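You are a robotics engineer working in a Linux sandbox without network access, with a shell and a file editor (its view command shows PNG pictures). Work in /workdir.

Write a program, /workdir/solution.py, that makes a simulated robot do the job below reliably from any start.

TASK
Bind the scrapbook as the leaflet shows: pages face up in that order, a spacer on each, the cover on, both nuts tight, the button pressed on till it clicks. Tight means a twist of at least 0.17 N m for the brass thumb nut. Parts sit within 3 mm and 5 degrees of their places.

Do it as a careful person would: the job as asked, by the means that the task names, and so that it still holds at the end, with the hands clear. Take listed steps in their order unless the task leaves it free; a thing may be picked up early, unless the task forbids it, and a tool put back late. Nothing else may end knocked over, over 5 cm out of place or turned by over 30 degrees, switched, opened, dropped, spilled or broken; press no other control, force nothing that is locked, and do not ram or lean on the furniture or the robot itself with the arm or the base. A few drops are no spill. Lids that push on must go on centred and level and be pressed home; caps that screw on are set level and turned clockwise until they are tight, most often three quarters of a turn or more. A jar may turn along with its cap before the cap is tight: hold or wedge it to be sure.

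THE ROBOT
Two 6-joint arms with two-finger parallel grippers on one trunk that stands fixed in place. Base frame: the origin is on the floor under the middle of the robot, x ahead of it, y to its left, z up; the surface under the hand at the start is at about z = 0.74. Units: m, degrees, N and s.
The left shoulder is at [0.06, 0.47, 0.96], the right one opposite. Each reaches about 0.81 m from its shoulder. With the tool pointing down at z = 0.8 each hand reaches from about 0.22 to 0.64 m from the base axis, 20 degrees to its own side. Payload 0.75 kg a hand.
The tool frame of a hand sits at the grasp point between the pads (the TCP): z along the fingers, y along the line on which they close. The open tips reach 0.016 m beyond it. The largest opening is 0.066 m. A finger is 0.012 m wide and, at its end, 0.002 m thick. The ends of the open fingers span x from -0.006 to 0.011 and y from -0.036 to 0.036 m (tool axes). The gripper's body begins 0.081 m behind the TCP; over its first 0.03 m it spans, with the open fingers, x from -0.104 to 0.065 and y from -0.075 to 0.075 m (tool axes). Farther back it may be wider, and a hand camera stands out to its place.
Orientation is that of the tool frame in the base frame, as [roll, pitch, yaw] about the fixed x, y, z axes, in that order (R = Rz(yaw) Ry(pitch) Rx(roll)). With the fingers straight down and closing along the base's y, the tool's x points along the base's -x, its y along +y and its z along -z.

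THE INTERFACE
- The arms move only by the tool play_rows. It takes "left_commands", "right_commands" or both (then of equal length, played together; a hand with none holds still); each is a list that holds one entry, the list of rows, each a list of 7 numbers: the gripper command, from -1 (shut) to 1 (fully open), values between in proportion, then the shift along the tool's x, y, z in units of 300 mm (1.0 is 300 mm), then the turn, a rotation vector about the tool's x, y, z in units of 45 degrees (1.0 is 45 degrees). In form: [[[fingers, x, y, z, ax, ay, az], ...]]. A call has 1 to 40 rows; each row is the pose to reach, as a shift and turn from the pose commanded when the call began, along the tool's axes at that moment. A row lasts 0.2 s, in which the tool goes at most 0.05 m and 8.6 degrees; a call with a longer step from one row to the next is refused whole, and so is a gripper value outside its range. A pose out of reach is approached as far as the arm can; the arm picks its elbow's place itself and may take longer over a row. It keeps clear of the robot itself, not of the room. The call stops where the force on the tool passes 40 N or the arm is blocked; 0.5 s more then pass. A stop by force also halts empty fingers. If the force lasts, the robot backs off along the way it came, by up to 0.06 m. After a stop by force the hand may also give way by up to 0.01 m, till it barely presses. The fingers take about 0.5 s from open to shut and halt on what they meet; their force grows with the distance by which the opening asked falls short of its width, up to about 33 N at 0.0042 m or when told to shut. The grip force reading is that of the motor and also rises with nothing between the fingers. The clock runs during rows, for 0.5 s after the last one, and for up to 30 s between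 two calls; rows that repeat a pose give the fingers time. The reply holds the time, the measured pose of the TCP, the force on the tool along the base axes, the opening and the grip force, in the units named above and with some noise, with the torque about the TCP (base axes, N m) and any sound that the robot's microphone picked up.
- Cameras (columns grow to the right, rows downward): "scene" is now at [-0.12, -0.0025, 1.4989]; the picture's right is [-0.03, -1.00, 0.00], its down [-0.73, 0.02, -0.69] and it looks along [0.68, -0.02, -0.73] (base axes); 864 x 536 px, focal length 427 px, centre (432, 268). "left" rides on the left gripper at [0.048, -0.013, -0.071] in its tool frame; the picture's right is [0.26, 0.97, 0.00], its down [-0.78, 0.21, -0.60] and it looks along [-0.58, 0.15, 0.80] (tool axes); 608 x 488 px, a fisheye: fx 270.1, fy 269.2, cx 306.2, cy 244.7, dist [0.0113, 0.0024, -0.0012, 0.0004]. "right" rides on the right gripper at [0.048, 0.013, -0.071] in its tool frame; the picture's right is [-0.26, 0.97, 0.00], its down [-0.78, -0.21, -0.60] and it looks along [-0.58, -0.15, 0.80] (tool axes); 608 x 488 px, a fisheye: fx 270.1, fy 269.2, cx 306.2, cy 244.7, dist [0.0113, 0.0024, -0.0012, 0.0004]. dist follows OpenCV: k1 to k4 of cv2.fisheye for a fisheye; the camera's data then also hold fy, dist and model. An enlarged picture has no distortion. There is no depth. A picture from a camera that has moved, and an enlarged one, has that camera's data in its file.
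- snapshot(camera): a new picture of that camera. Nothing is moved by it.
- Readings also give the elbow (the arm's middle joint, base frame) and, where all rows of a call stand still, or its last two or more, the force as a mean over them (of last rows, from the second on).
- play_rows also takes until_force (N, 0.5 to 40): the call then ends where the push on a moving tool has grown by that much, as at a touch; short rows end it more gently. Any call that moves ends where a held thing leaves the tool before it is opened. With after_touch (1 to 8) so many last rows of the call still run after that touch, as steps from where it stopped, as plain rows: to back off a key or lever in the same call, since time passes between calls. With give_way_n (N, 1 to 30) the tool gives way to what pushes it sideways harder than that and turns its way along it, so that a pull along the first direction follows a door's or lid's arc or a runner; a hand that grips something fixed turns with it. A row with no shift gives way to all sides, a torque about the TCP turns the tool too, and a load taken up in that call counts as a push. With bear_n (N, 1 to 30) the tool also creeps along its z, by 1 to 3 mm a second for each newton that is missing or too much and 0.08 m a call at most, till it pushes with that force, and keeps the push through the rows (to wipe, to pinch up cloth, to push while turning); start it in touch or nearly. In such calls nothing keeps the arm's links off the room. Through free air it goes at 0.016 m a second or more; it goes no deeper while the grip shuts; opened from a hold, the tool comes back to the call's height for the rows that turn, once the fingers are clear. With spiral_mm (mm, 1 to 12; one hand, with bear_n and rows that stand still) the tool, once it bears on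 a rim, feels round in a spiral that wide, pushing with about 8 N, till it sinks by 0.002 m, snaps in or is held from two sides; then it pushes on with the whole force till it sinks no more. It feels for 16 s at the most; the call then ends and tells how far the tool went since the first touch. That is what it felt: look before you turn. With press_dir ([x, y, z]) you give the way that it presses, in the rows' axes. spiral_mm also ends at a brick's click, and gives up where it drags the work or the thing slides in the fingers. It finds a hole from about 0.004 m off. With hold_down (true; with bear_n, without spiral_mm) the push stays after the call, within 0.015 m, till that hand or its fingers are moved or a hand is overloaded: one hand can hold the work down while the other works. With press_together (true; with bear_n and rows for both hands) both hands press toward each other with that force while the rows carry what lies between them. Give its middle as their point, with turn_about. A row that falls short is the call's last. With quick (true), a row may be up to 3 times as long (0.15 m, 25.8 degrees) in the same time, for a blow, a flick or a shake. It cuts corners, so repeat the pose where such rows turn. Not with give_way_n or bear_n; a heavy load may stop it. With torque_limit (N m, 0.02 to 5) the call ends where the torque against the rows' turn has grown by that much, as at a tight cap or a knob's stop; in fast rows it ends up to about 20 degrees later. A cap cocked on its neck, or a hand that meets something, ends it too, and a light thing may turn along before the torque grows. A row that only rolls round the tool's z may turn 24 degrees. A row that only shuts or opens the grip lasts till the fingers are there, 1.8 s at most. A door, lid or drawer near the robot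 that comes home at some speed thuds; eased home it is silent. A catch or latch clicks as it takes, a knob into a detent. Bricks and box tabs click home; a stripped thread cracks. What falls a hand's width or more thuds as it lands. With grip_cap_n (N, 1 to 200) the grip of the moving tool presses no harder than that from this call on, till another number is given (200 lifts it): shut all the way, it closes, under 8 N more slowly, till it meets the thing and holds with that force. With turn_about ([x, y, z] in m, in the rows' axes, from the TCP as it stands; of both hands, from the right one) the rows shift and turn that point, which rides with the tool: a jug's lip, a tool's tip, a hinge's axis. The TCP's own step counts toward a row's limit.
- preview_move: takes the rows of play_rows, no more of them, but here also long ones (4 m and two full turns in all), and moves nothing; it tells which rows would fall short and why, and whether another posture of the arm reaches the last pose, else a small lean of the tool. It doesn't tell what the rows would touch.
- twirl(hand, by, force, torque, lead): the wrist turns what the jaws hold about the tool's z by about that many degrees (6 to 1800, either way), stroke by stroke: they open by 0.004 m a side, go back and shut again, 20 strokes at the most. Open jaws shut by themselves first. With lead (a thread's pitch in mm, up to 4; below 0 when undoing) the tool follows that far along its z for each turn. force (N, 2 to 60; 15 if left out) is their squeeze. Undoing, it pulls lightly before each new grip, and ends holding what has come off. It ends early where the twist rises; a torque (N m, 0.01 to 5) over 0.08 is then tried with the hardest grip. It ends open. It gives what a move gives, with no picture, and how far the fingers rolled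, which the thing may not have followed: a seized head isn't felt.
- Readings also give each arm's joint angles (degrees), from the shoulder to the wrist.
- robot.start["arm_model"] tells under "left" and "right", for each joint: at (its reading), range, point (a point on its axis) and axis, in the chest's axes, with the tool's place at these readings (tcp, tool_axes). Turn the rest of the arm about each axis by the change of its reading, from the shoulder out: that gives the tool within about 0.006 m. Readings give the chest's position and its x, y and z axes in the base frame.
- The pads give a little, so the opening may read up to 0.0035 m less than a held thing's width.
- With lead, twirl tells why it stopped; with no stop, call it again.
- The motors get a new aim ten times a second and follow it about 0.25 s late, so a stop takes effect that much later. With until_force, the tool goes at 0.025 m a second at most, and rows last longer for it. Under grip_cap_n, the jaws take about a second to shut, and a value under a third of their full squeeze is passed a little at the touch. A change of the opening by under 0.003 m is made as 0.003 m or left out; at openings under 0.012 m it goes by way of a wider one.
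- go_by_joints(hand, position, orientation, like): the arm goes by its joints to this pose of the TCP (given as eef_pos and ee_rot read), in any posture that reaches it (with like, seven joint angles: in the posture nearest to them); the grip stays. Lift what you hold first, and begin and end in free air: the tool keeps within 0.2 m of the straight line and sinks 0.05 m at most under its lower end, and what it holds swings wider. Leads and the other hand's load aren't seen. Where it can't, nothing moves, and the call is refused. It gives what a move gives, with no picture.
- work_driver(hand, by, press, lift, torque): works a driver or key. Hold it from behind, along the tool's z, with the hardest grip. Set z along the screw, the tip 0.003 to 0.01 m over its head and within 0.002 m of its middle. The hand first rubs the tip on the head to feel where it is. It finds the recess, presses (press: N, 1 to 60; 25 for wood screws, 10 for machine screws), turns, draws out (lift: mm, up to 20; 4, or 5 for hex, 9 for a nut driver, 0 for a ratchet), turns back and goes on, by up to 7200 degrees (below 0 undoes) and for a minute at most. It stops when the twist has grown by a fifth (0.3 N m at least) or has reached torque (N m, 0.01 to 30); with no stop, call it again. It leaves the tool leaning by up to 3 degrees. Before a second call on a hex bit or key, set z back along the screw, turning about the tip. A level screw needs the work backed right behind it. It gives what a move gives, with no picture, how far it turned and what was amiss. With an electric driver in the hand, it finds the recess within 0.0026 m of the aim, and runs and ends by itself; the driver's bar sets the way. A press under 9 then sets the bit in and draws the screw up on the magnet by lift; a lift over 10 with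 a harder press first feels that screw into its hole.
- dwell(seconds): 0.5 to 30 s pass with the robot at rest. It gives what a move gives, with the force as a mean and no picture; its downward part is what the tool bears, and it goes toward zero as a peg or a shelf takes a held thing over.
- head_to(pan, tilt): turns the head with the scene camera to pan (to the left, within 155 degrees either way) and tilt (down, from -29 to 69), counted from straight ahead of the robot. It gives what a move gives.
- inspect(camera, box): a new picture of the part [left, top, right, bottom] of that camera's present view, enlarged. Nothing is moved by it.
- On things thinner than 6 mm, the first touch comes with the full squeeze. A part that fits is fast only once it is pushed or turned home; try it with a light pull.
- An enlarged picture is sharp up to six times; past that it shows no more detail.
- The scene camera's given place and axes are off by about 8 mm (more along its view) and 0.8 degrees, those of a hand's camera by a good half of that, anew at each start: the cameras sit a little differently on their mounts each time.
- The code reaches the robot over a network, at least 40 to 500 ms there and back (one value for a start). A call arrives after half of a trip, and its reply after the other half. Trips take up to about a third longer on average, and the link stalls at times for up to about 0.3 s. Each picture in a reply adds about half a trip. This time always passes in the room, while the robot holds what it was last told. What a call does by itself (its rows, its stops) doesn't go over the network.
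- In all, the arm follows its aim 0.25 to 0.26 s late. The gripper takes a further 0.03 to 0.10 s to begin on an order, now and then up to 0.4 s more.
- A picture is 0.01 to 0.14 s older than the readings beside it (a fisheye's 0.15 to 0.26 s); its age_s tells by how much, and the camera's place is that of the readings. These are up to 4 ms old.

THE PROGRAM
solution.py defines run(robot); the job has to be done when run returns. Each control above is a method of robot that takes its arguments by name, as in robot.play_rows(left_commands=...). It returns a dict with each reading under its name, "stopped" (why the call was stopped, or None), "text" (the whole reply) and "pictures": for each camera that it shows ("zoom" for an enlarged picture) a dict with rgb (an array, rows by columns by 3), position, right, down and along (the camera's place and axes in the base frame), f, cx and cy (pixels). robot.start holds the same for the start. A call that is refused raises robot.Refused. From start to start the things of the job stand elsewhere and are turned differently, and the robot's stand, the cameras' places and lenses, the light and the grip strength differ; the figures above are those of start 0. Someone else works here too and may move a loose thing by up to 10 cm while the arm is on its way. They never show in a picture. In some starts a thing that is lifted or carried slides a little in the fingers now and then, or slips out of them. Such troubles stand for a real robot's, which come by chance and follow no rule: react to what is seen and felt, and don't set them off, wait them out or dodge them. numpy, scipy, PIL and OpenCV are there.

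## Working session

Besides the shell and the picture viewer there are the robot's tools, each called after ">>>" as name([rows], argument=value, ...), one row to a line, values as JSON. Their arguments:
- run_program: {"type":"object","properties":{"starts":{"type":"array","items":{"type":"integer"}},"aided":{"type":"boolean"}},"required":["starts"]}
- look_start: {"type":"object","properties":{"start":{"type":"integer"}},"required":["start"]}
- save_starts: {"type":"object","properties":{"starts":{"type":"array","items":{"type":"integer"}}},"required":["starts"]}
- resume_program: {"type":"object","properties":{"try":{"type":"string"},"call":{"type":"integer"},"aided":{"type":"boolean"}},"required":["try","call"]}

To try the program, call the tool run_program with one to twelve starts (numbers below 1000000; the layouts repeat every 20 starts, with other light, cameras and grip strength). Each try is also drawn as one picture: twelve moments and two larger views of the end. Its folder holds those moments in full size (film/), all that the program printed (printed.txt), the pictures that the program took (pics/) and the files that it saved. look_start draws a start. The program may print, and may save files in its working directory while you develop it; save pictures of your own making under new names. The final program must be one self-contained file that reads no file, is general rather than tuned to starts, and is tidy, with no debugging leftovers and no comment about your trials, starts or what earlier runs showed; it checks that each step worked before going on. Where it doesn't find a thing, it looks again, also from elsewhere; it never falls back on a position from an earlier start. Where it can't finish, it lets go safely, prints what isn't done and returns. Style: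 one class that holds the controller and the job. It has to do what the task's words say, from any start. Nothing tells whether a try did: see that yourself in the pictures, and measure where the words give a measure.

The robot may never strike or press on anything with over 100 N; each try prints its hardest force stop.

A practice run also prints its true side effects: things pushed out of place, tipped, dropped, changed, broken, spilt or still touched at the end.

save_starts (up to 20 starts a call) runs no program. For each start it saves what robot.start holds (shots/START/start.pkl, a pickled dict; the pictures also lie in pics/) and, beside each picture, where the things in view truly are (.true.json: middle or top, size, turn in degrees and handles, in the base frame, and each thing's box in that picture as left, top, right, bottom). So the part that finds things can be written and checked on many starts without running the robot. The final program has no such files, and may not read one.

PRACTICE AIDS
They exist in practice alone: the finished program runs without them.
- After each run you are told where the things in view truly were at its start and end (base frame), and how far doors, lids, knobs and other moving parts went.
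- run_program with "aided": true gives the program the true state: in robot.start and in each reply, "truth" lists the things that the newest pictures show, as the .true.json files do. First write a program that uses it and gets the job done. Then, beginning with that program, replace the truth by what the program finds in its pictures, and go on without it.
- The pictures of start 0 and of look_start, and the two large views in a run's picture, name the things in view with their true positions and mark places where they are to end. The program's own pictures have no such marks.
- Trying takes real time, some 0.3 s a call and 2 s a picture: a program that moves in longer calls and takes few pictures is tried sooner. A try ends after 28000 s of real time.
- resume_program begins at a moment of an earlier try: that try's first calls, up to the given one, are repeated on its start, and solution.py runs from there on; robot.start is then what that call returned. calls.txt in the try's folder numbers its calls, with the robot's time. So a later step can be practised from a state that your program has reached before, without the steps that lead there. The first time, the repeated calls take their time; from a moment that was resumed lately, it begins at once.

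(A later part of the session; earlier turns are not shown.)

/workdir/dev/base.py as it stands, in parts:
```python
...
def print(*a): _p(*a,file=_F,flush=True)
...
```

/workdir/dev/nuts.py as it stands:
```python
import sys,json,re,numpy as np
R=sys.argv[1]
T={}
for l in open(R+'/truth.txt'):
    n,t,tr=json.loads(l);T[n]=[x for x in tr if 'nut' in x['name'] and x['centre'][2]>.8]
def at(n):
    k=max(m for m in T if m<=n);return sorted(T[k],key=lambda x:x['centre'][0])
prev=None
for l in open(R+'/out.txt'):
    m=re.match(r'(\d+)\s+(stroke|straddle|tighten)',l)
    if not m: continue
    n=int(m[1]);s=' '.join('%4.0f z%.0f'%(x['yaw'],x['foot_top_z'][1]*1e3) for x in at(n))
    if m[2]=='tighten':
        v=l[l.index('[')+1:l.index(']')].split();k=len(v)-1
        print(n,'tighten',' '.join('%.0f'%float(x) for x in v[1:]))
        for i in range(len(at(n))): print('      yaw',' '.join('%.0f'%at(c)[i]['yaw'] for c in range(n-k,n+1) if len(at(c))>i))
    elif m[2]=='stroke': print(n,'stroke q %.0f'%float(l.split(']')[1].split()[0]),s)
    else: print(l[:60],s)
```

```bash
cd /workdir; for s in 96 97; do r=runs/036_start$s; echo "== $s"; n=$(grep -n "checkpoint s45" $r/out.txt | cut -d: -f1); tail -n +$n $r/out.txt | grep -v "choose" | cut -c1-190 | head -42; done
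```

```text
== 96
checkpoint s45 497 t 862.7
wall 00:09:01
501   sight pink sh 1.00 n 134 at [372.2 323.1 761.5] d [ 0.3 -0.2  0.2] [-0.2  0.1 -0. ]
505   lowered l miss [ 0.7 -0.8 -0.2] [-0.4  0.3 -0.4]  F [1. 1. 3.] gap 52.6 D 361
509   held pink sh 0.98 n 113 at [498.3 160.9 865.2] d [-0.3  0.4  0.4] [-0.   0.1  0. ]
  STOP 516 play_rows stopped in row 5 (left hand): the held thing left the tool; the commanded pose is now the measured one
516   behind  of: [190.0, -160.0] chest position: [0.0, 0.0, 0.9601] chest axes: [[1.0, 0.0, 0.0], [0.0, 1.0, 0.0], [0.0, 0.0, 1.0]] head pan, tilt: [0.1, 48.0] stopped in row 5 (left hand):
516   settled l miss [-0.3 -0.4 -8.6] [-0.6 -1.   0.5]  F [-5.  4. -2.] gap 0.0 D 572
517   LOST pink [504.3 144.6 862.9]
521 survey t 903 [441.7 159.1] -0.7 gr0 re0 bl0 ye0 pi1 co1 sp1 nu2 bu1 
524 survey t 903 [441.7 159.1] -0.7 gr0 re0 bl0 ye0 pi1 co1 sp1 nu2 bu1 
527 survey t 903 [441.7 159.1] -0.7 gr0 re0 bl0 ye0 pi1 co1 sp1 nu2 bu1 
530 survey t 903 [441.7 159.1] -0.7 gr0 re0 bl0 ye0 pi1 co1 sp1 nu2 bu1 
533 survey t 903 [441.7 159.1] -0.7 gr0 re0 bl0 ye0 pi1 co1 sp1 nu2 bu1 
536 survey t 903 [441.7 159.1] -0.7 gr0 re0 bl0 ye0 pi1 co1 sp1 nu2 bu1 
539 survey t 903 [441.7 159.1] -0.7 gr0 re0 bl0 ye0 pi1 co1 sp1 nu2 bu1 
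542 survey t 903 [441.7 159.1] -0.7 gr0 re0 bl0 ye0 pi1 co1 sp1 nu2 bu1 
545 survey t 903 [441.7 159.1] -0.7 gr0 re0 bl0 ye0 pi1 co1 sp1 nu2 bu1 
548 survey t 903 [441.7 159.1] -0.7 gr0 re0 bl0 ye0 pi1 co1 sp1 nu2 bu1 
551 survey t 903 [441.7 159.1] -0.7 gr0 re0 bl0 ye0 pi1 co1 sp1 nu2 bu1 
554 survey t 903 [441.7 159.1] -0.7 gr0 re0 bl0 ye0 pi1 co1 sp1 nu2 bu1 
557 survey t 903 [441.7 159.1] -0.7 gr0 re0 bl0 ye0 pi1 co1 sp1 nu2 bu1 
EXC 557 the pink page could not be picked up
checkpoint end 557 t 902.6
wall 00:11:20
['the pink page could not be picked up', 'not fitted: 1 pink page, 1 cover, 1 spacer, 2 nut, 1 button']
== 97
checkpoint s45 434 t 701.9
wall 00:06:54
439   sight pink sh 1.00 n 134 at [380.5 321.  761.5] d [ 0.2 -0.1  0.2] [-0.1  0.1  0.1]
443   lowered l miss [1.7 0.5 0.3] [-0.3 -0.8  0.3]  F [-2.  1.  3.] gap 53.1 D 362
447   held pink sh 1.00 n 117 at [507.1 159.9 869.5] d [-0.1  0.6  0.3] [ 0.1  0.4 -0.1]
451   settled l miss [-0.4  0.4 -1.2] [-0.2  0.   0.1]  F [ 2. -1.  2.] gap 38.0 D 568
453   held pink sh 0.60 n 70 at [513.1 154.9 837.5] d [ 1.  -1.1 -1.2] [-0.8  1.  -0.6]
  STOP 454 play_rows stopped in row 3 (left hand): the held thing left the tool; the commanded pose is now the measured one
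454   behind chest position: [-0.0, -0.0002, 0.9601] chest axes: [[1.0, 0.0, 0.0], [0.0, 1.0, 0.0], [0.0, 0.0, 1.0]] head pan, tilt: [0.0, 48.1] stops so far: 1 stopped in row 3 (left hand):
454   at tips l miss [ -0.    0.9 -13.2] [-0.   0.2 -0.2]  F [ 4. -4.  1.] gap 0.0 D 566
459   threaded l miss [-0.7  1.2 -0.1] [ 0.3  0.6 -0.1]  F [-1.  0.  3.] gap 0.0 D 563
459   LOST pink [515.  141.8 836.6]
463 survey t 744 [451.7 156.9] -0.1 gr0 re0 bl0 ye0 pi1 co1 sp1 nu2 bu1 
466 survey t 744 [451.7 156.8] -0.1 gr0 re0 bl0 ye0 pi1 co1 sp1 nu2 bu1 
469 survey t 744 [451.7 156.8] -0.0 gr0 re0 bl0 ye0 pi1 co1 sp1 nu2 bu1 
472 survey t 744 [451.8 156.9] -0.1 gr0 re0 bl0 ye0 pi1 co1 sp1 nu2 bu1 
475 survey t 744 [451.8 156.8] -0.1 gr0 re0 bl0 ye0 pi1 co1 sp1 nu2 bu1 
478 survey t 744 [451.8 156.9] -0.1 gr0 re0 bl0 ye0 pi1 co1 sp1 nu2 bu1 
481 survey t 744 [451.8 156.9] -0.1 gr0 re0 bl0 ye0 pi1 co1 sp1 nu2 bu1 
484 survey t 744 [451.7 156.8] -0.1 gr0 re0 bl0 ye0 pi1 co1 sp1 nu2 bu1 
487 survey t 744 [451.8 156.8] -0.0 gr0 re0 bl0 ye0 pi1 co1 sp1 nu2 bu1 
490 survey t 744 [451.7 156.8] -0.1 gr0 re0 bl0 ye0 pi1 co1 sp1 nu2 bu1 
493 survey t 744 [451.8 156.8] -0.1 gr0 re0 bl0 ye0 pi1 co1 sp1 nu2 bu1 
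496 survey t 744 [451.7 156.8] -0.0 gr0 re0 bl0 ye0 pi1 co1 sp1 nu2 bu1 
499 survey t 744 [451.7 156.9] -0.1 gr0 re0 bl0 ye0 pi1 co1 sp1 nu2 bu1 
EXC 499 the pink page could not be picked up
checkpoint end 499 t 743.7
wall 00:09:19
['the pink page could not be picked up', 'not fitted: 1 pink page, 1 cover, 1 spacer, 2 nut, 1 button']
```

```bash
cd /workdir; cat > dev/probe.py <<'E'
import sys,re
cur=None
for l in open(sys.argv[1]+'/out.txt'):
    if l.startswith('PROBE'): print('\n'+l.strip());cur=None
    elif l.startswith('P '):
        w=l.split();i=int(w[2]);y=eval(re.search(r'yaw (\[.*?\])',l)[1])
        if cur!=w[3]: print('\n  dir',w[3],end=': ');cur=w[3]
        print('%s@%.0f'%(w[4],y[i]),end=' ')
print()
E
for s in 81 84 87 89; do echo == $s; python3 dev/nuts.py runs/036_start$s | grep -v straddle | grep -vE "stroke q 16[3-7]" | python3 -c "
import sys
for l in sys.stdin:
    if 'yaw' in l:
        v=[int(x) for x in l.split()[1:]]
        l='    / still %d'%v[0] if max(v)-min(v)<=1 else '    / %d..%d'%(v[0],v[-1])
    else: l='\n'+l.strip()
    print(l,end='')"; python3 dev/probe.py runs/036_start$s; done
```

```text
== 81

677 stroke q 128  -35 z826
695 tighten 30 104 252 330    / still -35
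730 stroke q -45  -33 z826   89 z826
766 tighten 12 69 33 46 35 76 45 45 85 66 86 35 45 36 54 94 76 72 86    / still -34    / 90..20
779 stroke q 24  -33 z826   21 z826
812 tighten 72 76 51 81 59 77 106 89 92 74 125 101 116 122 124 93 105 90 93    / still -33    / 21..-53
826 stroke q 17  -33 z826  -52 z826
854 tighten 75 102 76 111 102 174 106 133 81 144 88 106 138 156 128 273    / still -33    / -52..-113
875 tighten 68 72 82 86 178 224 236 277    / -33..-54    / still -110
903 tighten 236 194 215 146 134 106 125 146 198 198 186 155 137 42 95 243 274    / still -54    / still -113
PROBE 1 friction -0.002 grip 25.2

  dir 1: 269@-111 204@-111 237@-113 164@-113 174@-113 108@-112 127@-113 254@-113 265@-113 244@-113 203@-113 242@-113 144@-113 94@-113 166@-113 
PROBE 0 friction -0.010 grip 25.0

  dir -1: -166@-53 -96@-53 -65@-53 -160@-53 -176@-50 -125@-46 -98@-42 -126@-38 -74@-33 -39@-30 -33@-25 -45@-21 -52@-17 -40@-13 -56@-9 -40@-5 -47@-2 -19@3 -28@6 -58@10 -19@15 -121@18 24@23 -68@26 -112@30 
  dir 1: 68@28 52@23 71@19 53@15 45@11 7@8 36@4 45@0 -14@-4 -13@-9 45@-13 44@-17 34@-21 -14@-25 64@-28 53@-32 66@-36 58@-40 87@-44 185@-46 242@-49 234@-53 304@-55 206@-58 324@-60 243@-60 148@-61 74@-61 24@-65 15@-69 29@-73 50@-77 1@-81 74@-85 13@-89 
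PROBE 1 friction -0.010 grip 24.8

  dir -1: -102@-106 -28@-103 -108@-99 -66@-95 -117@-91 -60@-87 -76@-83 -73@-79 -97@-75 -85@-71 -166@-67 -73@-63 -86@-59 -75@-55 -98@-51 -115@-47 -122@-43 -85@-39 -112@-35 -76@-31 -135@-27 -139@-23 -142@-19 -92@-15 -76@-11 
  dir 1: 102@-14 147@-17 148@-21 127@-25 71@-30 89@-34 59@-38 118@-42 66@-46 112@-49 84@-54 57@-57 132@-61 87@-65 93@-69 73@-72 135@-76 123@-80 134@-83 114@-86 102@-90 144@-94 163@-97 64@-98 65@-99 76@-101 154@-104 130@-107 145@-111 275@-113 282@-113 331@-113 171@-113 148@-113 175@-113 
== 84

589 stroke q 110  151 z826
603 tighten 250 324    / 152..150
639 stroke q -31  151 z826  -11 z826
660 tighten 154 122 62 32 17 255 239 238 311    / still 151    / -11..-16
680 tighten 140 231 240 350    / 151..146    / still -16
711 tighten 268 224 163 157 43 60 -4 19 13 -40 72 34 25 85 74 67 36 16 52    / still 146    / -17..-69
720 stroke q 3  146 z826  -69 z826
753 tighten 50 69 43 78 74 50 87 36 34 95 65 88 85 54 102 75 17 67 33    / still 146    / -68..-140
761 stroke q 23  146 z826 -140 z825
790 tighten 102 113 65 105 120 56 131 74 83 122 36 84 29 129 312    / still 146    / -140..167
813 tighten 145 143 81 162 82 217 192 270 329    / 146..124    / still 167
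831 tighten 186 196 169 62 78 216 281    / still 124    / still 167
PROBE 1 friction -0.004 grip 20.9

  dir 1: 243@167 193@167 145@167 182@166 105@166 190@166 407@166 460@166 259@166 267@166 246@166 65@166 143@166 331@166 409@166 
PROBE 0 friction -0.010 grip 20.9

  dir -1: -83@124 -36@124 -130@124 -210@127 -149@131 -141@135 -102@139 -71@143 -46@147 -70@151 -16@155 -34@159 -77@163 -47@167 -28@171 -35@175 -72@179 -22@-177 22@-173 -38@-169 -1@-165 -3@-161 19@-157 -35@-153 -60@-149 
  dir 1: 20@-152 11@-156 -7@-160 25@-164 105@-168 -42@-172 56@-176 -10@-180 73@177 -12@172 -6@168 71@165 21@160 7@156 -20@152 25@148 29@145 160@141 154@137 158@134 204@131 239@128 282@125 271@122 338@119 296@119 231@118 238@118 148@118 76@118 58@118 239@117 280@117 290@116 321@115 
PROBE 1 friction 0.007 grip 16.4

  dir -1: 0@167 6@167 -4@167 26@167 22@167 -39@167 1@167 32@167 6@167 -3@167 -26@167 -18@167 47@167 -64@167 -19@167 -61@167 9@167 -18@167 -45@167 -61@167 28@167 -50@167 -38@167 -35@167 -18@167 
  dir 1: 2@167 -41@167 69@167 29@167 -2@167 5@167 2@167 2@167 46@167 44@167 21@167 34@167 -11@167 23@167 23@167 59@167 -16@167 24@167 12@167 44@167 17@167 50@167 19@167 -43@167 11@167 7@167 -38@167 42@167 22@167 3@167 -15@167 1@167 15@167 8@167 22@167 
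== 87

601 stroke q 109 -147 z826
617 tighten 204 307    / still -147
652 stroke q 96 -148 z826 -130 z826
684 tighten 258 234 203 85 54 39 65 95 96 108 95 38 81 65 75 64 68 46 84    / still -148    / -131..167
692 stroke q 27 -148 z826  168 z826
711 tighten 267 262 192 146 69 275    / still -148    / still 168
729 tighten 162 243 264 315    / -149..-157    / still 167
743 tighten 349    / still -157    / still 167
PROBE 1 friction -0.019 grip 32.5

  dir 1: 286@167 226@167 167@167 147@167 100@167 219@167 327@167 378@167 335@166 265@166 184@167 81@167 204@167 296@167 403@166 
PROBE 0 friction -0.002 grip 33.1

  dir -1: -169@-155 -205@-151 -186@-147 -118@-143 -136@-139 -126@-135 -144@-130 -54@-126 -53@-122 -13@-118 -89@-114 6@-110 -19@-106 -2@-102 -51@-98 11@-94 -11@-90 18@-86 -1@-82 4@-78 -79@-74 -34@-70 12@-66 11@-62 -31@-58 
  dir 1: -16@-61 62@-65 8@-69 61@-73 -17@-78 12@-82 18@-85 47@-89 39@-94 2@-98 20@-102 78@-105 19@-109 46@-113 63@-117 29@-121 80@-125 48@-129 96@-133 153@-137 106@-141 148@-144 259@-147 215@-151 291@-154 339@-157 374@-160 436@-163 394@-166 410@-169 414@-170 364@-170 85@-170 263@-171 328@-171 
PROBE 1 friction -0.022 grip 33.2

  dir -1: -278@168 -253@168 -39@169 -96@173 -38@177 -30@-179 -74@-175 -84@-171 -70@-167 -44@-163 -88@-159 -62@-156 -42@-152 -12@-148 -28@-144 -68@-140 -95@-136 -78@-132 -85@-128 -48@-124 -39@-120 -81@-116 -58@-112 -91@-108 -77@-104 
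  dir 1: 63@-107 90@-111 80@-115 111@-119 27@-123 6@-127 52@-131 30@-135 33@-139 87@-143 109@-147 46@-151 67@-155 54@-159 54@-163 68@-167 72@-171 112@-175 82@-179 53@177 72@173 42@169 92@165 111@161 81@157 90@153 81@149 129@145 55@141 111@137 75@133 69@129 103@125 42@121 108@117 
== 89

620 stroke q 124  -43 z826
640 tighten 265 225 173 152 224 354    / -43..-45
671 stroke q -96  -42 z826  -76 z828
702 tighten 25 17 72 56 84 56 62 53 53 99 55 88 114 28 70 88 95 123 146    / still -42    / -80..-155
712 stroke q -160  -42 z826   97 z825
725 tighten 288    / still -42    / still 98
749 tighten 175 215 246 232 142 154 222 274    / -42..-55    / still 98
761 tighten 302    / still -55    / still 98
PROBE 1 friction 0.015 grip 32.4

  dir 1: 102@95 93@91 120@87 93@83 122@79 154@75 134@71 182@67 173@63 133@59 112@55 149@51 133@47 200@43 151@40 
PROBE 0 friction -0.017 grip 32.0

  dir -1: -117@-51 -122@-47 -52@-43 -114@-39 -104@-35 -64@-31 -74@-27 -64@-23 -62@-19 -68@-15 -52@-11 -43@-7 -12@-3 -52@1 -3@5 -51@9 -41@13 -50@17 -40@21 -70@25 -55@29 -69@33 -42@37 -29@41 -70@45 
  dir 1: 40@42 50@38 50@34 79@30 30@26 30@22 59@18 40@14 11@10 31@6 27@2 29@-2 40@-6 49@-10 18@-14 22@-18 70@-22 31@-26 81@-30 49@-34 118@-38 136@-42 136@-45 175@-49 208@-53 229@-56 267@-59 189@-60 98@-60 169@-60 225@-60 285@-62 330@-66 331@-68 357@-71 
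PROBE 1 friction -0.017 grip 31.9

  dir -1: -91@45 -134@49 -71@53 -83@57 -72@61 -103@65 -86@69 -106@73 -63@77 -140@81 -70@85 -58@89 -98@93 -69@97 -129@101 -117@105 -136@109 -86@113 -44@117 -78@121 -89@125 -78@129 -109@133 -94@137 -47@141 
  dir 1: 84@138 121@135 89@131 77@127 92@122 117@119 72@114 48@110 99@106 60@102 71@99 119@95 70@91 79@87 72@82 91@79 102@75 79@71 71@67 46@62 84@59 126@55 119@51 30@47 146@43 79@39 102@35 108@31 70@27 107@23 65@19 138@16 148@12 118@8 166@4 
```

```bash
cd /workdir; cat > dev/layers.py <<'E'
import sys,json
R=sys.argv[1];last={};prev=None
for l in open(R+'/truth.txt'):
    n,t,tr=json.loads(l)
    if n<int(sys.argv[2]): continue
    for x in tr:
        if abs(x['centre'][0]-.51)<.07 and .1<x['centre'][1]<.26 and 'board' not in x['name']:
            k=x['name'][:4]
            if k=='spac': k='s%d'%round((x['centre'][2]-.762)/.011)
            if k=='bras': k='N%d'%(x['centre'][0]>[y for y in tr if 'black' in y['name']][0]['centre'][0]) if any('black' in y['name'] for y in tr) else 'x'
            last[k]=(round(x['foot_top_z'][0]*1e3)%100,round(x['centre'][2]*1e3)%100,round(x['foot_top_z'][1]*1e3)%100)
    s=' '.join('%s %d/%d/%d'%(k,*last[k]) for k in ('back','gree','blue','s2','yell','s3','pink','s4','blac','N0','N1') if k in last)
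    if s!=prev: print(n,s)
    prev=s
E
python3 dev/layers.py runs/036_start84 540 | head -90
```

```text
540 back 51/88/25 gree 55/60/66 blue 76/82/87 s2 79/83/87 yell 87/92/98 s3 90/94/98 pink 97/3/9 s4 1/5/9
545 back 51/88/25 gree 55/60/66 blue 76/82/87 s2 79/83/87 yell 87/92/98 s3 90/94/98 pink 97/3/9 s4 1/5/9 blac 66/72/79
547 back 51/88/25 gree 55/60/66 blue 76/82/87 s2 79/83/87 yell 87/92/98 s3 90/94/98 pink 97/3/9 s4 1/5/9 blac 34/40/45
548 back 51/88/25 gree 55/60/66 blue 76/82/87 s2 79/83/87 yell 87/92/98 s3 90/94/98 pink 97/3/9 s4 1/5/9 blac 34/39/45
550 back 51/88/25 gree 55/60/66 blue 76/82/87 s2 79/83/87 yell 87/92/98 s3 90/94/98 pink 97/3/9 s4 1/5/9 blac 29/35/40
551 back 51/88/25 gree 55/60/66 blue 76/82/87 s2 79/83/87 yell 87/92/98 s3 90/94/98 pink 97/3/9 s4 1/5/9 blac 26/32/38
552 back 51/88/25 gree 55/60/66 blue 76/82/87 s2 79/83/87 yell 87/92/98 s3 90/94/98 pink 97/3/9 s4 1/5/9 blac 21/27/32
553 back 51/88/25 gree 55/60/66 blue 76/82/87 s2 79/83/87 yell 87/92/98 s3 90/94/98 pink 97/3/9 s4 1/5/9 blac 17/22/28
555 back 51/88/25 gree 55/60/66 blue 76/82/87 s2 79/83/87 yell 87/92/98 s3 90/94/98 pink 97/3/9 s4 1/5/9 blac 13/18/24
556 back 51/88/25 gree 55/60/66 blue 76/82/87 s2 79/83/87 yell 87/92/98 s3 90/94/98 pink 97/3/9 s4 1/5/9 blac 11/16/22
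557 back 51/88/25 gree 55/60/66 blue 76/82/87 s2 79/83/87 yell 87/92/98 s3 90/94/98 pink 97/3/9 s4 1/5/9 blac 8/14/20
571 back 51/88/25 gree 55/60/66 blue 76/82/87 s2 79/83/87 yell 87/92/98 s3 90/94/98 pink 97/3/9 s4 1/5/9 blac 8/14/20 N0 66/73/80
573 back 51/88/25 gree 55/60/66 blue 76/82/87 s2 79/83/87 yell 87/92/98 s3 90/94/98 pink 97/3/9 s4 1/5/9 blac 8/14/20 N0 34/41/47
574 back 51/88/25 gree 55/60/66 blue 76/82/87 s2 79/83/87 yell 87/92/98 s3 90/94/98 pink 97/3/9 s4 1/5/9 blac 8/14/20 N0 33/40/47
575 back 51/88/25 gree 55/60/66 blue 76/82/87 s2 79/83/87 yell 87/92/98 s3 90/94/98 pink 97/3/9 s4 1/5/9 blac 8/14/20 N0 33/40/46
577 back 51/88/25 gree 55/60/66 blue 76/82/87 s2 79/83/87 yell 87/92/98 s3 90/94/98 pink 97/3/9 s4 1/5/9 blac 8/14/20 N0 28/34/41
578 back 51/88/25 gree 55/60/66 blue 76/82/87 s2 79/83/87 yell 87/92/98 s3 90/94/98 pink 97/3/9 s4 1/5/9 blac 8/14/20 N0 26/32/39
579 back 51/88/25 gree 55/60/66 blue 76/82/87 s2 79/83/87 yell 87/92/98 s3 90/94/98 pink 97/3/9 s4 1/5/9 blac 8/14/20 N0 22/28/35
580 back 51/88/25 gree 55/60/66 blue 76/82/87 s2 79/83/87 yell 87/92/98 s3 90/94/98 pink 97/3/9 s4 1/5/9 blac 8/14/20 N0 19/25/32
582 back 51/88/25 gree 55/60/66 blue 76/82/87 s2 79/83/87 yell 87/92/98 s3 90/94/98 pink 97/3/9 s4 1/5/9 blac 8/14/20 N0 18/25/31
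583 back 51/88/25 gree 55/60/66 blue 76/82/87 s2 79/83/87 yell 87/92/98 s3 90/94/98 pink 97/3/9 s4 1/5/9 blac 8/14/20 N0 17/24/30
584 back 51/88/25 gree 55/60/66 blue 76/82/87 s2 79/83/87 yell 87/92/98 s3 90/94/98 pink 97/3/9 s4 1/5/9 blac 8/14/20 N0 16/23/29
585 back 51/88/25 gree 55/60/66 blue 76/82/87 s2 79/83/87 yell 87/92/98 s3 90/94/98 pink 97/3/9 s4 1/5/9 blac 8/14/20 N0 15/22/28
586 back 51/88/25 gree 55/60/66 blue 76/82/88 s2 80/84/88 yell 87/93/99 s3 91/95/99 pink 97/4/10 s4 2/6/10 blac 8/14/21 N0 15/21/28
587 back 51/88/25 gree 55/60/66 blue 76/82/88 s2 80/84/88 yell 87/93/99 s3 91/95/99 pink 97/4/10 s4 2/6/10 blac 8/14/21 N0 14/20/27
588 back 51/88/25 gree 55/60/66 blue 77/82/88 s2 80/84/88 yell 88/93/99 s3 91/95/99 pink 99/4/10 s4 2/6/10 blac 10/15/21 N0 13/19/26
589 back 51/88/25 gree 55/60/66 blue 77/82/88 s2 80/84/88 yell 88/93/99 s3 91/95/99 pink 99/4/9 s4 2/6/10 blac 10/15/21 N0 13/19/26
620 back 51/88/25 gree 55/60/66 blue 77/82/88 s2 80/84/88 yell 88/93/99 s3 91/95/99 pink 99/4/9 s4 2/6/10 blac 10/15/21 N0 13/19/26 N1 69/76/82
622 back 51/88/25 gree 55/60/66 blue 77/82/88 s2 80/84/88 yell 88/93/99 s3 91/95/99 pink 99/4/9 s4 2/6/10 blac 10/15/21 N0 13/19/26 N1 33/40/46
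623 back 51/88/25 gree 55/60/66 blue 77/82/88 s2 80/84/88 yell 88/93/99 s3 91/95/99 pink 99/4/9 s4 2/6/10 blac 10/15/21 N0 13/19/26 N1 35/41/48
624 back 51/88/25 gree 55/60/66 blue 77/82/88 s2 80/84/88 yell 88/93/99 s3 91/95/99 pink 99/4/9 s4 2/6/10 blac 10/15/21 N0 13/19/26 N1 35/42/48
625 back 51/88/25 gree 55/60/66 blue 77/82/88 s2 80/84/88 yell 88/93/99 s3 91/95/99 pink 99/4/9 s4 2/6/10 blac 10/15/21 N0 13/19/26 N1 35/41/48
627 back 51/88/25 gree 55/60/66 blue 77/82/88 s2 80/84/88 yell 88/93/99 s3 91/95/99 pink 99/4/9 s4 2/6/10 blac 10/15/21 N0 13/19/26 N1 28/35/41
628 back 51/88/25 gree 55/60/66 blue 77/82/88 s2 80/84/88 yell 88/93/99 s3 91/95/99 pink 99/4/9 s4 2/6/10 blac 10/15/21 N0 13/19/26 N1 26/33/39
629 back 51/88/25 gree 55/60/66 blue 77/82/88 s2 80/84/88 yell 88/93/99 s3 91/95/99 pink 99/4/9 s4 2/6/10 blac 10/15/21 N0 13/19/26 N1 22/28/35
630 back 51/88/25 gree 55/60/66 blue 77/82/88 s2 80/84/88 yell 88/93/99 s3 91/95/99 pink 99/4/9 s4 2/6/10 blac 10/15/21 N0 13/19/26 N1 19/25/32
632 back 51/88/25 gree 55/60/66 blue 77/82/88 s2 80/84/88 yell 88/93/99 s3 91/95/99 pink 99/4/9 s4 2/6/10 blac 10/15/21 N0 13/19/26 N1 18/25/31
633 back 51/88/25 gree 55/60/66 blue 77/82/88 s2 80/84/88 yell 88/93/99 s3 91/95/99 pink 99/4/9 s4 2/6/10 blac 10/15/21 N0 13/19/26 N1 17/24/30
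634 back 51/88/25 gree 55/60/66 blue 77/82/88 s2 80/84/88 yell 88/93/99 s3 91/95/99 pink 99/4/9 s4 2/6/10 blac 10/15/21 N0 13/19/26 N1 16/23/29
635 back 51/88/25 gree 55/60/66 blue 77/82/88 s2 80/84/88 yell 88/93/99 s3 91/95/99 pink 99/4/9 s4 2/6/10 blac 10/15/21 N0 13/19/26 N1 15/22/28
636 back 51/88/25 gree 55/60/66 blue 77/82/88 s2 80/84/88 yell 88/93/99 s3 91/95/99 pink 99/4/9 s4 2/6/10 blac 10/15/21 N0 13/19/26 N1 15/21/28
637 back 51/88/25 gree 55/60/66 blue 77/82/88 s2 80/84/88 yell 88/93/99 s3 91/95/99 pink 99/4/9 s4 2/6/10 blac 10/15/21 N0 13/19/26 N1 14/20/27
638 back 51/88/25 gree 55/60/66 blue 77/82/88 s2 80/84/88 yell 88/93/99 s3 91/95/99 pink 99/4/9 s4 2/6/10 blac 9/15/21 N0 13/19/26 N1 13/20/26
639 back 51/88/26 gree 55/61/66 blue 77/83/88 s2 80/84/89 yell 88/94/99 s3 91/95/0 pink 99/4/10 s4 2/6/10 blac 10/16/21 N0 13/20/26 N1 13/19/26
640 back 51/88/25 gree 55/60/66 blue 77/82/88 s2 80/84/88 yell 88/93/99 s3 91/95/99 pink 99/4/9 s4 2/6/10 blac 10/15/21 N0 13/19/26 N1 13/19/26
658 back 51/88/25 gree 55/60/66 blue 77/82/88 s2 80/84/88 yell 88/93/99 s3 91/95/99 pink 99/4/10 s4 2/6/10 blac 10/15/21 N0 13/19/26 N1 12/19/26
659 back 51/88/25 gree 55/60/66 blue 77/82/88 s2 80/84/88 yell 88/93/99 s3 91/95/99 pink 99/4/10 s4 2/6/10 blac 10/15/21 N0 13/19/26 N1 13/19/26
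661 back 51/88/25 gree 55/60/66 blue 77/82/88 s2 80/84/88 yell 88/93/99 s3 91/95/99 pink 99/4/9 s4 2/6/10 blac 10/15/21 N0 13/19/26 N1 13/19/26
699 back 51/88/25 gree 55/60/66 blue 77/82/88 s2 80/84/88 yell 88/93/98 s3 91/95/99 pink 99/4/9 s4 1/6/10 blac 9/15/21 N0 13/19/26 N1 12/19/25
701 back 51/88/25 gree 55/60/66 blue 77/82/88 s2 80/84/88 yell 88/93/98 s3 91/95/99 pink 98/4/9 s4 1/6/10 blac 9/15/21 N0 13/19/26 N1 12/19/25
704 back 51/88/25 gree 55/60/66 blue 77/82/88 s2 80/84/88 yell 88/93/98 s3 91/95/99 pink 98/4/9 s4 1/5/10 blac 9/15/21 N0 12/19/26 N1 12/19/25
705 back 51/88/25 gree 55/60/66 blue 77/82/88 s2 80/84/88 yell 87/93/98 s3 91/95/99 pink 98/4/9 s4 1/5/10 blac 9/15/21 N0 13/19/26 N1 12/19/25
707 back 51/88/25 gree 55/60/66 blue 77/82/88 s2 80/84/88 yell 87/93/98 s3 91/95/99 pink 98/4/9 s4 1/6/10 blac 9/15/21 N0 13/19/26 N1 12/19/25
708 back 51/88/25 gree 55/60/66 blue 77/82/88 s2 80/84/88 yell 87/93/98 s3 91/95/99 pink 98/4/9 s4 1/5/10 blac 9/15/21 N0 13/19/26 N1 12/19/25
709 back 51/88/25 gree 55/60/66 blue 77/82/88 s2 80/84/88 yell 87/93/98 s3 91/95/99 pink 98/4/9 s4 1/6/10 blac 9/15/21 N0 13/19/26 N1 12/19/25
710 back 51/88/25 gree 55/60/66 blue 77/82/88 s2 80/84/88 yell 87/93/98 s3 91/95/99 pink 98/4/9 s4 1/5/10 blac 9/15/21 N0 13/19/26 N1 12/19/25
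713 back 51/88/25 gree 55/60/66 blue 77/82/88 s2 80/84/88 yell 88/93/99 s3 91/95/99 pink 99/4/9 s4 2/6/10 blac 9/15/21 N0 13/19/26 N1 13/19/26
720 back 51/88/25 gree 55/60/66 blue 77/82/88 s2 80/84/88 yell 88/93/99 s3 91/95/99 pink 99/4/9 s4 2/6/10 blac 10/15/21 N0 13/19/26 N1 13/19/26
733 back 51/88/25 gree 55/60/66 blue 77/82/88 s2 80/84/88 yell 88/93/99 s3 91/95/99 pink 99/4/9 s4 2/6/10 blac 9/15/21 N0 13/19/26 N1 12/19/25
734 back 51/88/25 gree 55/60/66 blue 77/82/88 s2 80/84/88 yell 88/93/99 s3 91/95/99 pink 99/4/10 s4 2/6/10 blac 10/15/21 N0 13/19/26 N1 12/19/26
735 back 51/88/25 gree 55/60/66 blue 77/82/88 s2 80/84/88 yell 88/93/99 s3 91/95/99 pink 99/4/9 s4 1/6/10 blac 9/15/21 N0 13/19/26 N1 12/19/25
736 back 51/88/25 gree 55/60/66 blue 77/82/88 s2 80/84/88 yell 88/93/98 s3 91/95/99 pink 99/4/9 s4 1/6/10 blac 9/15/21 N0 13/19/26 N1 12/19/25
738 back 51/88/25 gree 55/60/66 blue 77/82/88 s2 80/84/88 yell 88/93/98 s3 91/95/99 pink 98/4/9 s4 1/5/10 blac 9/15/21 N0 13/19/26 N1 12/19/25
744 back 51/88/25 gree 55/60/66 blue 77/82/88 s2 80/84/88 yell 87/93/98 s3 91/95/99 pink 98/4/9 s4 1/5/10 blac 9/15/21 N0 13/19/26 N1 12/19/25
746 back 51/88/25 gree 55/60/66 blue 77/82/88 s2 80/84/88 yell 88/93/98 s3 91/95/99 pink 98/4/9 s4 1/5/10 blac 9/15/21 N0 13/19/26 N1 12/19/25
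747 back 51/88/25 gree 55/60/66 blue 77/82/88 s2 80/84/88 yell 87/93/98 s3 91/95/99 pink 98/4/9 s4 1/5/10 blac 9/15/21 N0 13/19/26 N1 12/19/25
748 back 51/88/25 gree 55/60/66 blue 77/82/88 s2 80/84/88 yell 87/93/98 s3 91/95/99 pink 98/4/9 s4 1/5/10 blac 9/15/21 N0 12/19/26 N1 12/19/25
749 back 51/88/25 gree 55/60/66 blue 77/82/88 s2 80/84/88 yell 88/93/98 s3 91/95/99 pink 98/4/9 s4 1/5/10 blac 9/15/21 N0 13/19/26 N1 12/19/25
750 back 51/88/25 gree 55/60/66 blue 77/82/88 s2 80/84/88 yell 88/93/98 s3 91/95/99 pink 99/4/9 s4 1/5/10 blac 9/15/21 N0 13/19/26 N1 12/19/25
751 back 51/88/25 gree 55/60/66 blue 77/82/88 s2 80/84/88 yell 88/93/98 s3 91/95/99 pink 98/4/9 s4 1/5/10 blac 9/15/21 N0 13/19/26 N1 12/19/25
752 back 51/88/25 gree 55/60/66 blue 77/82/88 s2 80/84/88 yell 88/93/98 s3 91/95/99 pink 99/4/9 s4 1/5/10 blac 9/15/21 N0 13/19/26 N1 12/19/25
754 back 51/88/25 gree 55/60/66 blue 77/82/88 s2 80/84/88 yell 88/93/98 s3 91/95/99 pink 98/4/9 s4 1/5/10 blac 9/15/21 N0 13/19/26 N1 12/19/25
755 back 51/88/25 gree 55/60/66 blue 77/82/88 s2 80/84/88 yell 88/93/99 s3 91/95/99 pink 99/4/9 s4 2/6/10 blac 9/15/21 N0 13/19/26 N1 12/19/25
772 back 51/88/25 gree 55/60/66 blue 77/82/88 s2 80/84/88 yell 88/93/99 s3 91/95/99 pink 99/4/9 s4 1/5/10 blac 9/15/21 N0 13/19/26 N1 12/19/25
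773 back 51/88/25 gree 55/60/66 blue 77/82/88 s2 80/84/88 yell 87/93/98 s3 91/95/99 pink 98/4/9 s4 1/5/10 blac 9/15/21 N0 13/19/26 N1 12/19/25
775 back 51/88/25 gree 55/60/66 blue 77/82/88 s2 80/84/88 yell 88/93/99 s3 91/95/99 pink 99/4/9 s4 2/6/10 blac 9/15/21 N0 13/19/26 N1 12/19/25
776 back 51/88/25 gree 55/60/66 blue 77/82/88 s2 80/84/88 yell 88/93/98 s3 91/95/99 pink 99/4/9 s4 1/5/10 blac 9/15/21 N0 13/19/26 N1 12/19/25
777 back 51/88/25 gree 55/60/66 blue 77/82/88 s2 80/84/88 yell 88/93/99 s3 91/95/99 pink 99/4/9 s4 1/5/10 blac 9/15/21 N0 13/19/26 N1 12/19/25
778 back 51/88/25 gree 55/60/66 blue 77/82/88 s2 80/84/88 yell 88/93/99 s3 91/95/99 pink 98/4/9 s4 1/5/10 blac 9/15/21 N0 13/19/26 N1 12/19/25
779 back 51/88/25 gree 55/60/66 blue 77/82/88 s2 80/84/88 yell 88/93/99 s3 91/95/99 pink 98/4/10 s4 1/5/10 blac 9/15/21 N0 13/19/26 N1 12/19/25
780 back 51/88/25 gree 55/60/66 blue 77/82/88 s2 80/84/88 yell 88/93/99 s3 91/95/99 pink 99/4/10 s4 1/5/10 blac 9/15/21 N0 13/19/26 N1 12/19/25
781 back 51/88/25 gree 55/60/66 blue 77/82/88 s2 80/84/88 yell 88/93/99 s3 91/95/99 pink 98/4/10 s4 1/5/10 blac 9/15/21 N0 13/19/26 N1 12/19/25
786 back 51/88/25 gree 55/60/66 blue 77/82/88 s2 80/84/88 yell 88/93/99 s3 90/95/99 pink 98/4/10 s4 1/5/10 blac 9/15/21 N0 13/19/26 N1 12/19/25
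787 back 51/88/25 gree 55/60/66 blue 77/82/88 s2 80/84/88 yell 88/93/99 s3 91/95/99 pink 98/4/10 s4 1/5/10 blac 9/15/21 N0 13/19/26 N1 12/19/25
788 back 51/88/25 gree 55/60/66 blue 77/82/88 s2 80/84/88 yell 88/93/99 s3 90/95/99 pink 98/4/10 s4 1/5/10 blac 9/15/21 N0 13/19/26 N1 12/19/25
790 back 51/88/25 gree 55/60/66 blue 77/82/88 s2 80/84/88 yell 88/93/99 s3 91/95/99 pink 98/4/10 s4 1/5/10 blac 9/15/21 N0 13/19/26 N1 12/19/25
791 back 51/88/25 gree 55/60/66 blue 77/82/88 s2 80/84/88 yell 88/93/98 s3 91/95/99 pink 98/4/9 s4 1/5/10 blac 9/15/21 N0 13/19/26 N1 12/19/25
792 back 51/88/25 gree 55/60/66 blue 77/82/88 s2 80/84/88 yell 88/93/99 s3 91/95/99 pink 99/4/9 s4 1/6/10 blac 9/15/21 N0 13/19/26 N1 12/19/25
804 back 51/88/25 gree 55/60/66 blue 77/82/88 s2 80/84/88 yell 88/93/99 s3 91/95/99 pink 99/4/9 s4 2/6/10 blac 9/15/21 N0 13/19/26 N1 12/19/25
805 back 51/88/25 gree 55/60/66 blue 77/82/88 s2 80/84/88 yell 88/93/99 s3 91/95/99 pink 99/4/9 s4 1/6/10 blac 9/15/21 N0 13/19/26 N1 12/19/25Exception ignored on flushing sys.stdout:
BrokenPipeError: [Errno 32] Broken pipe
```

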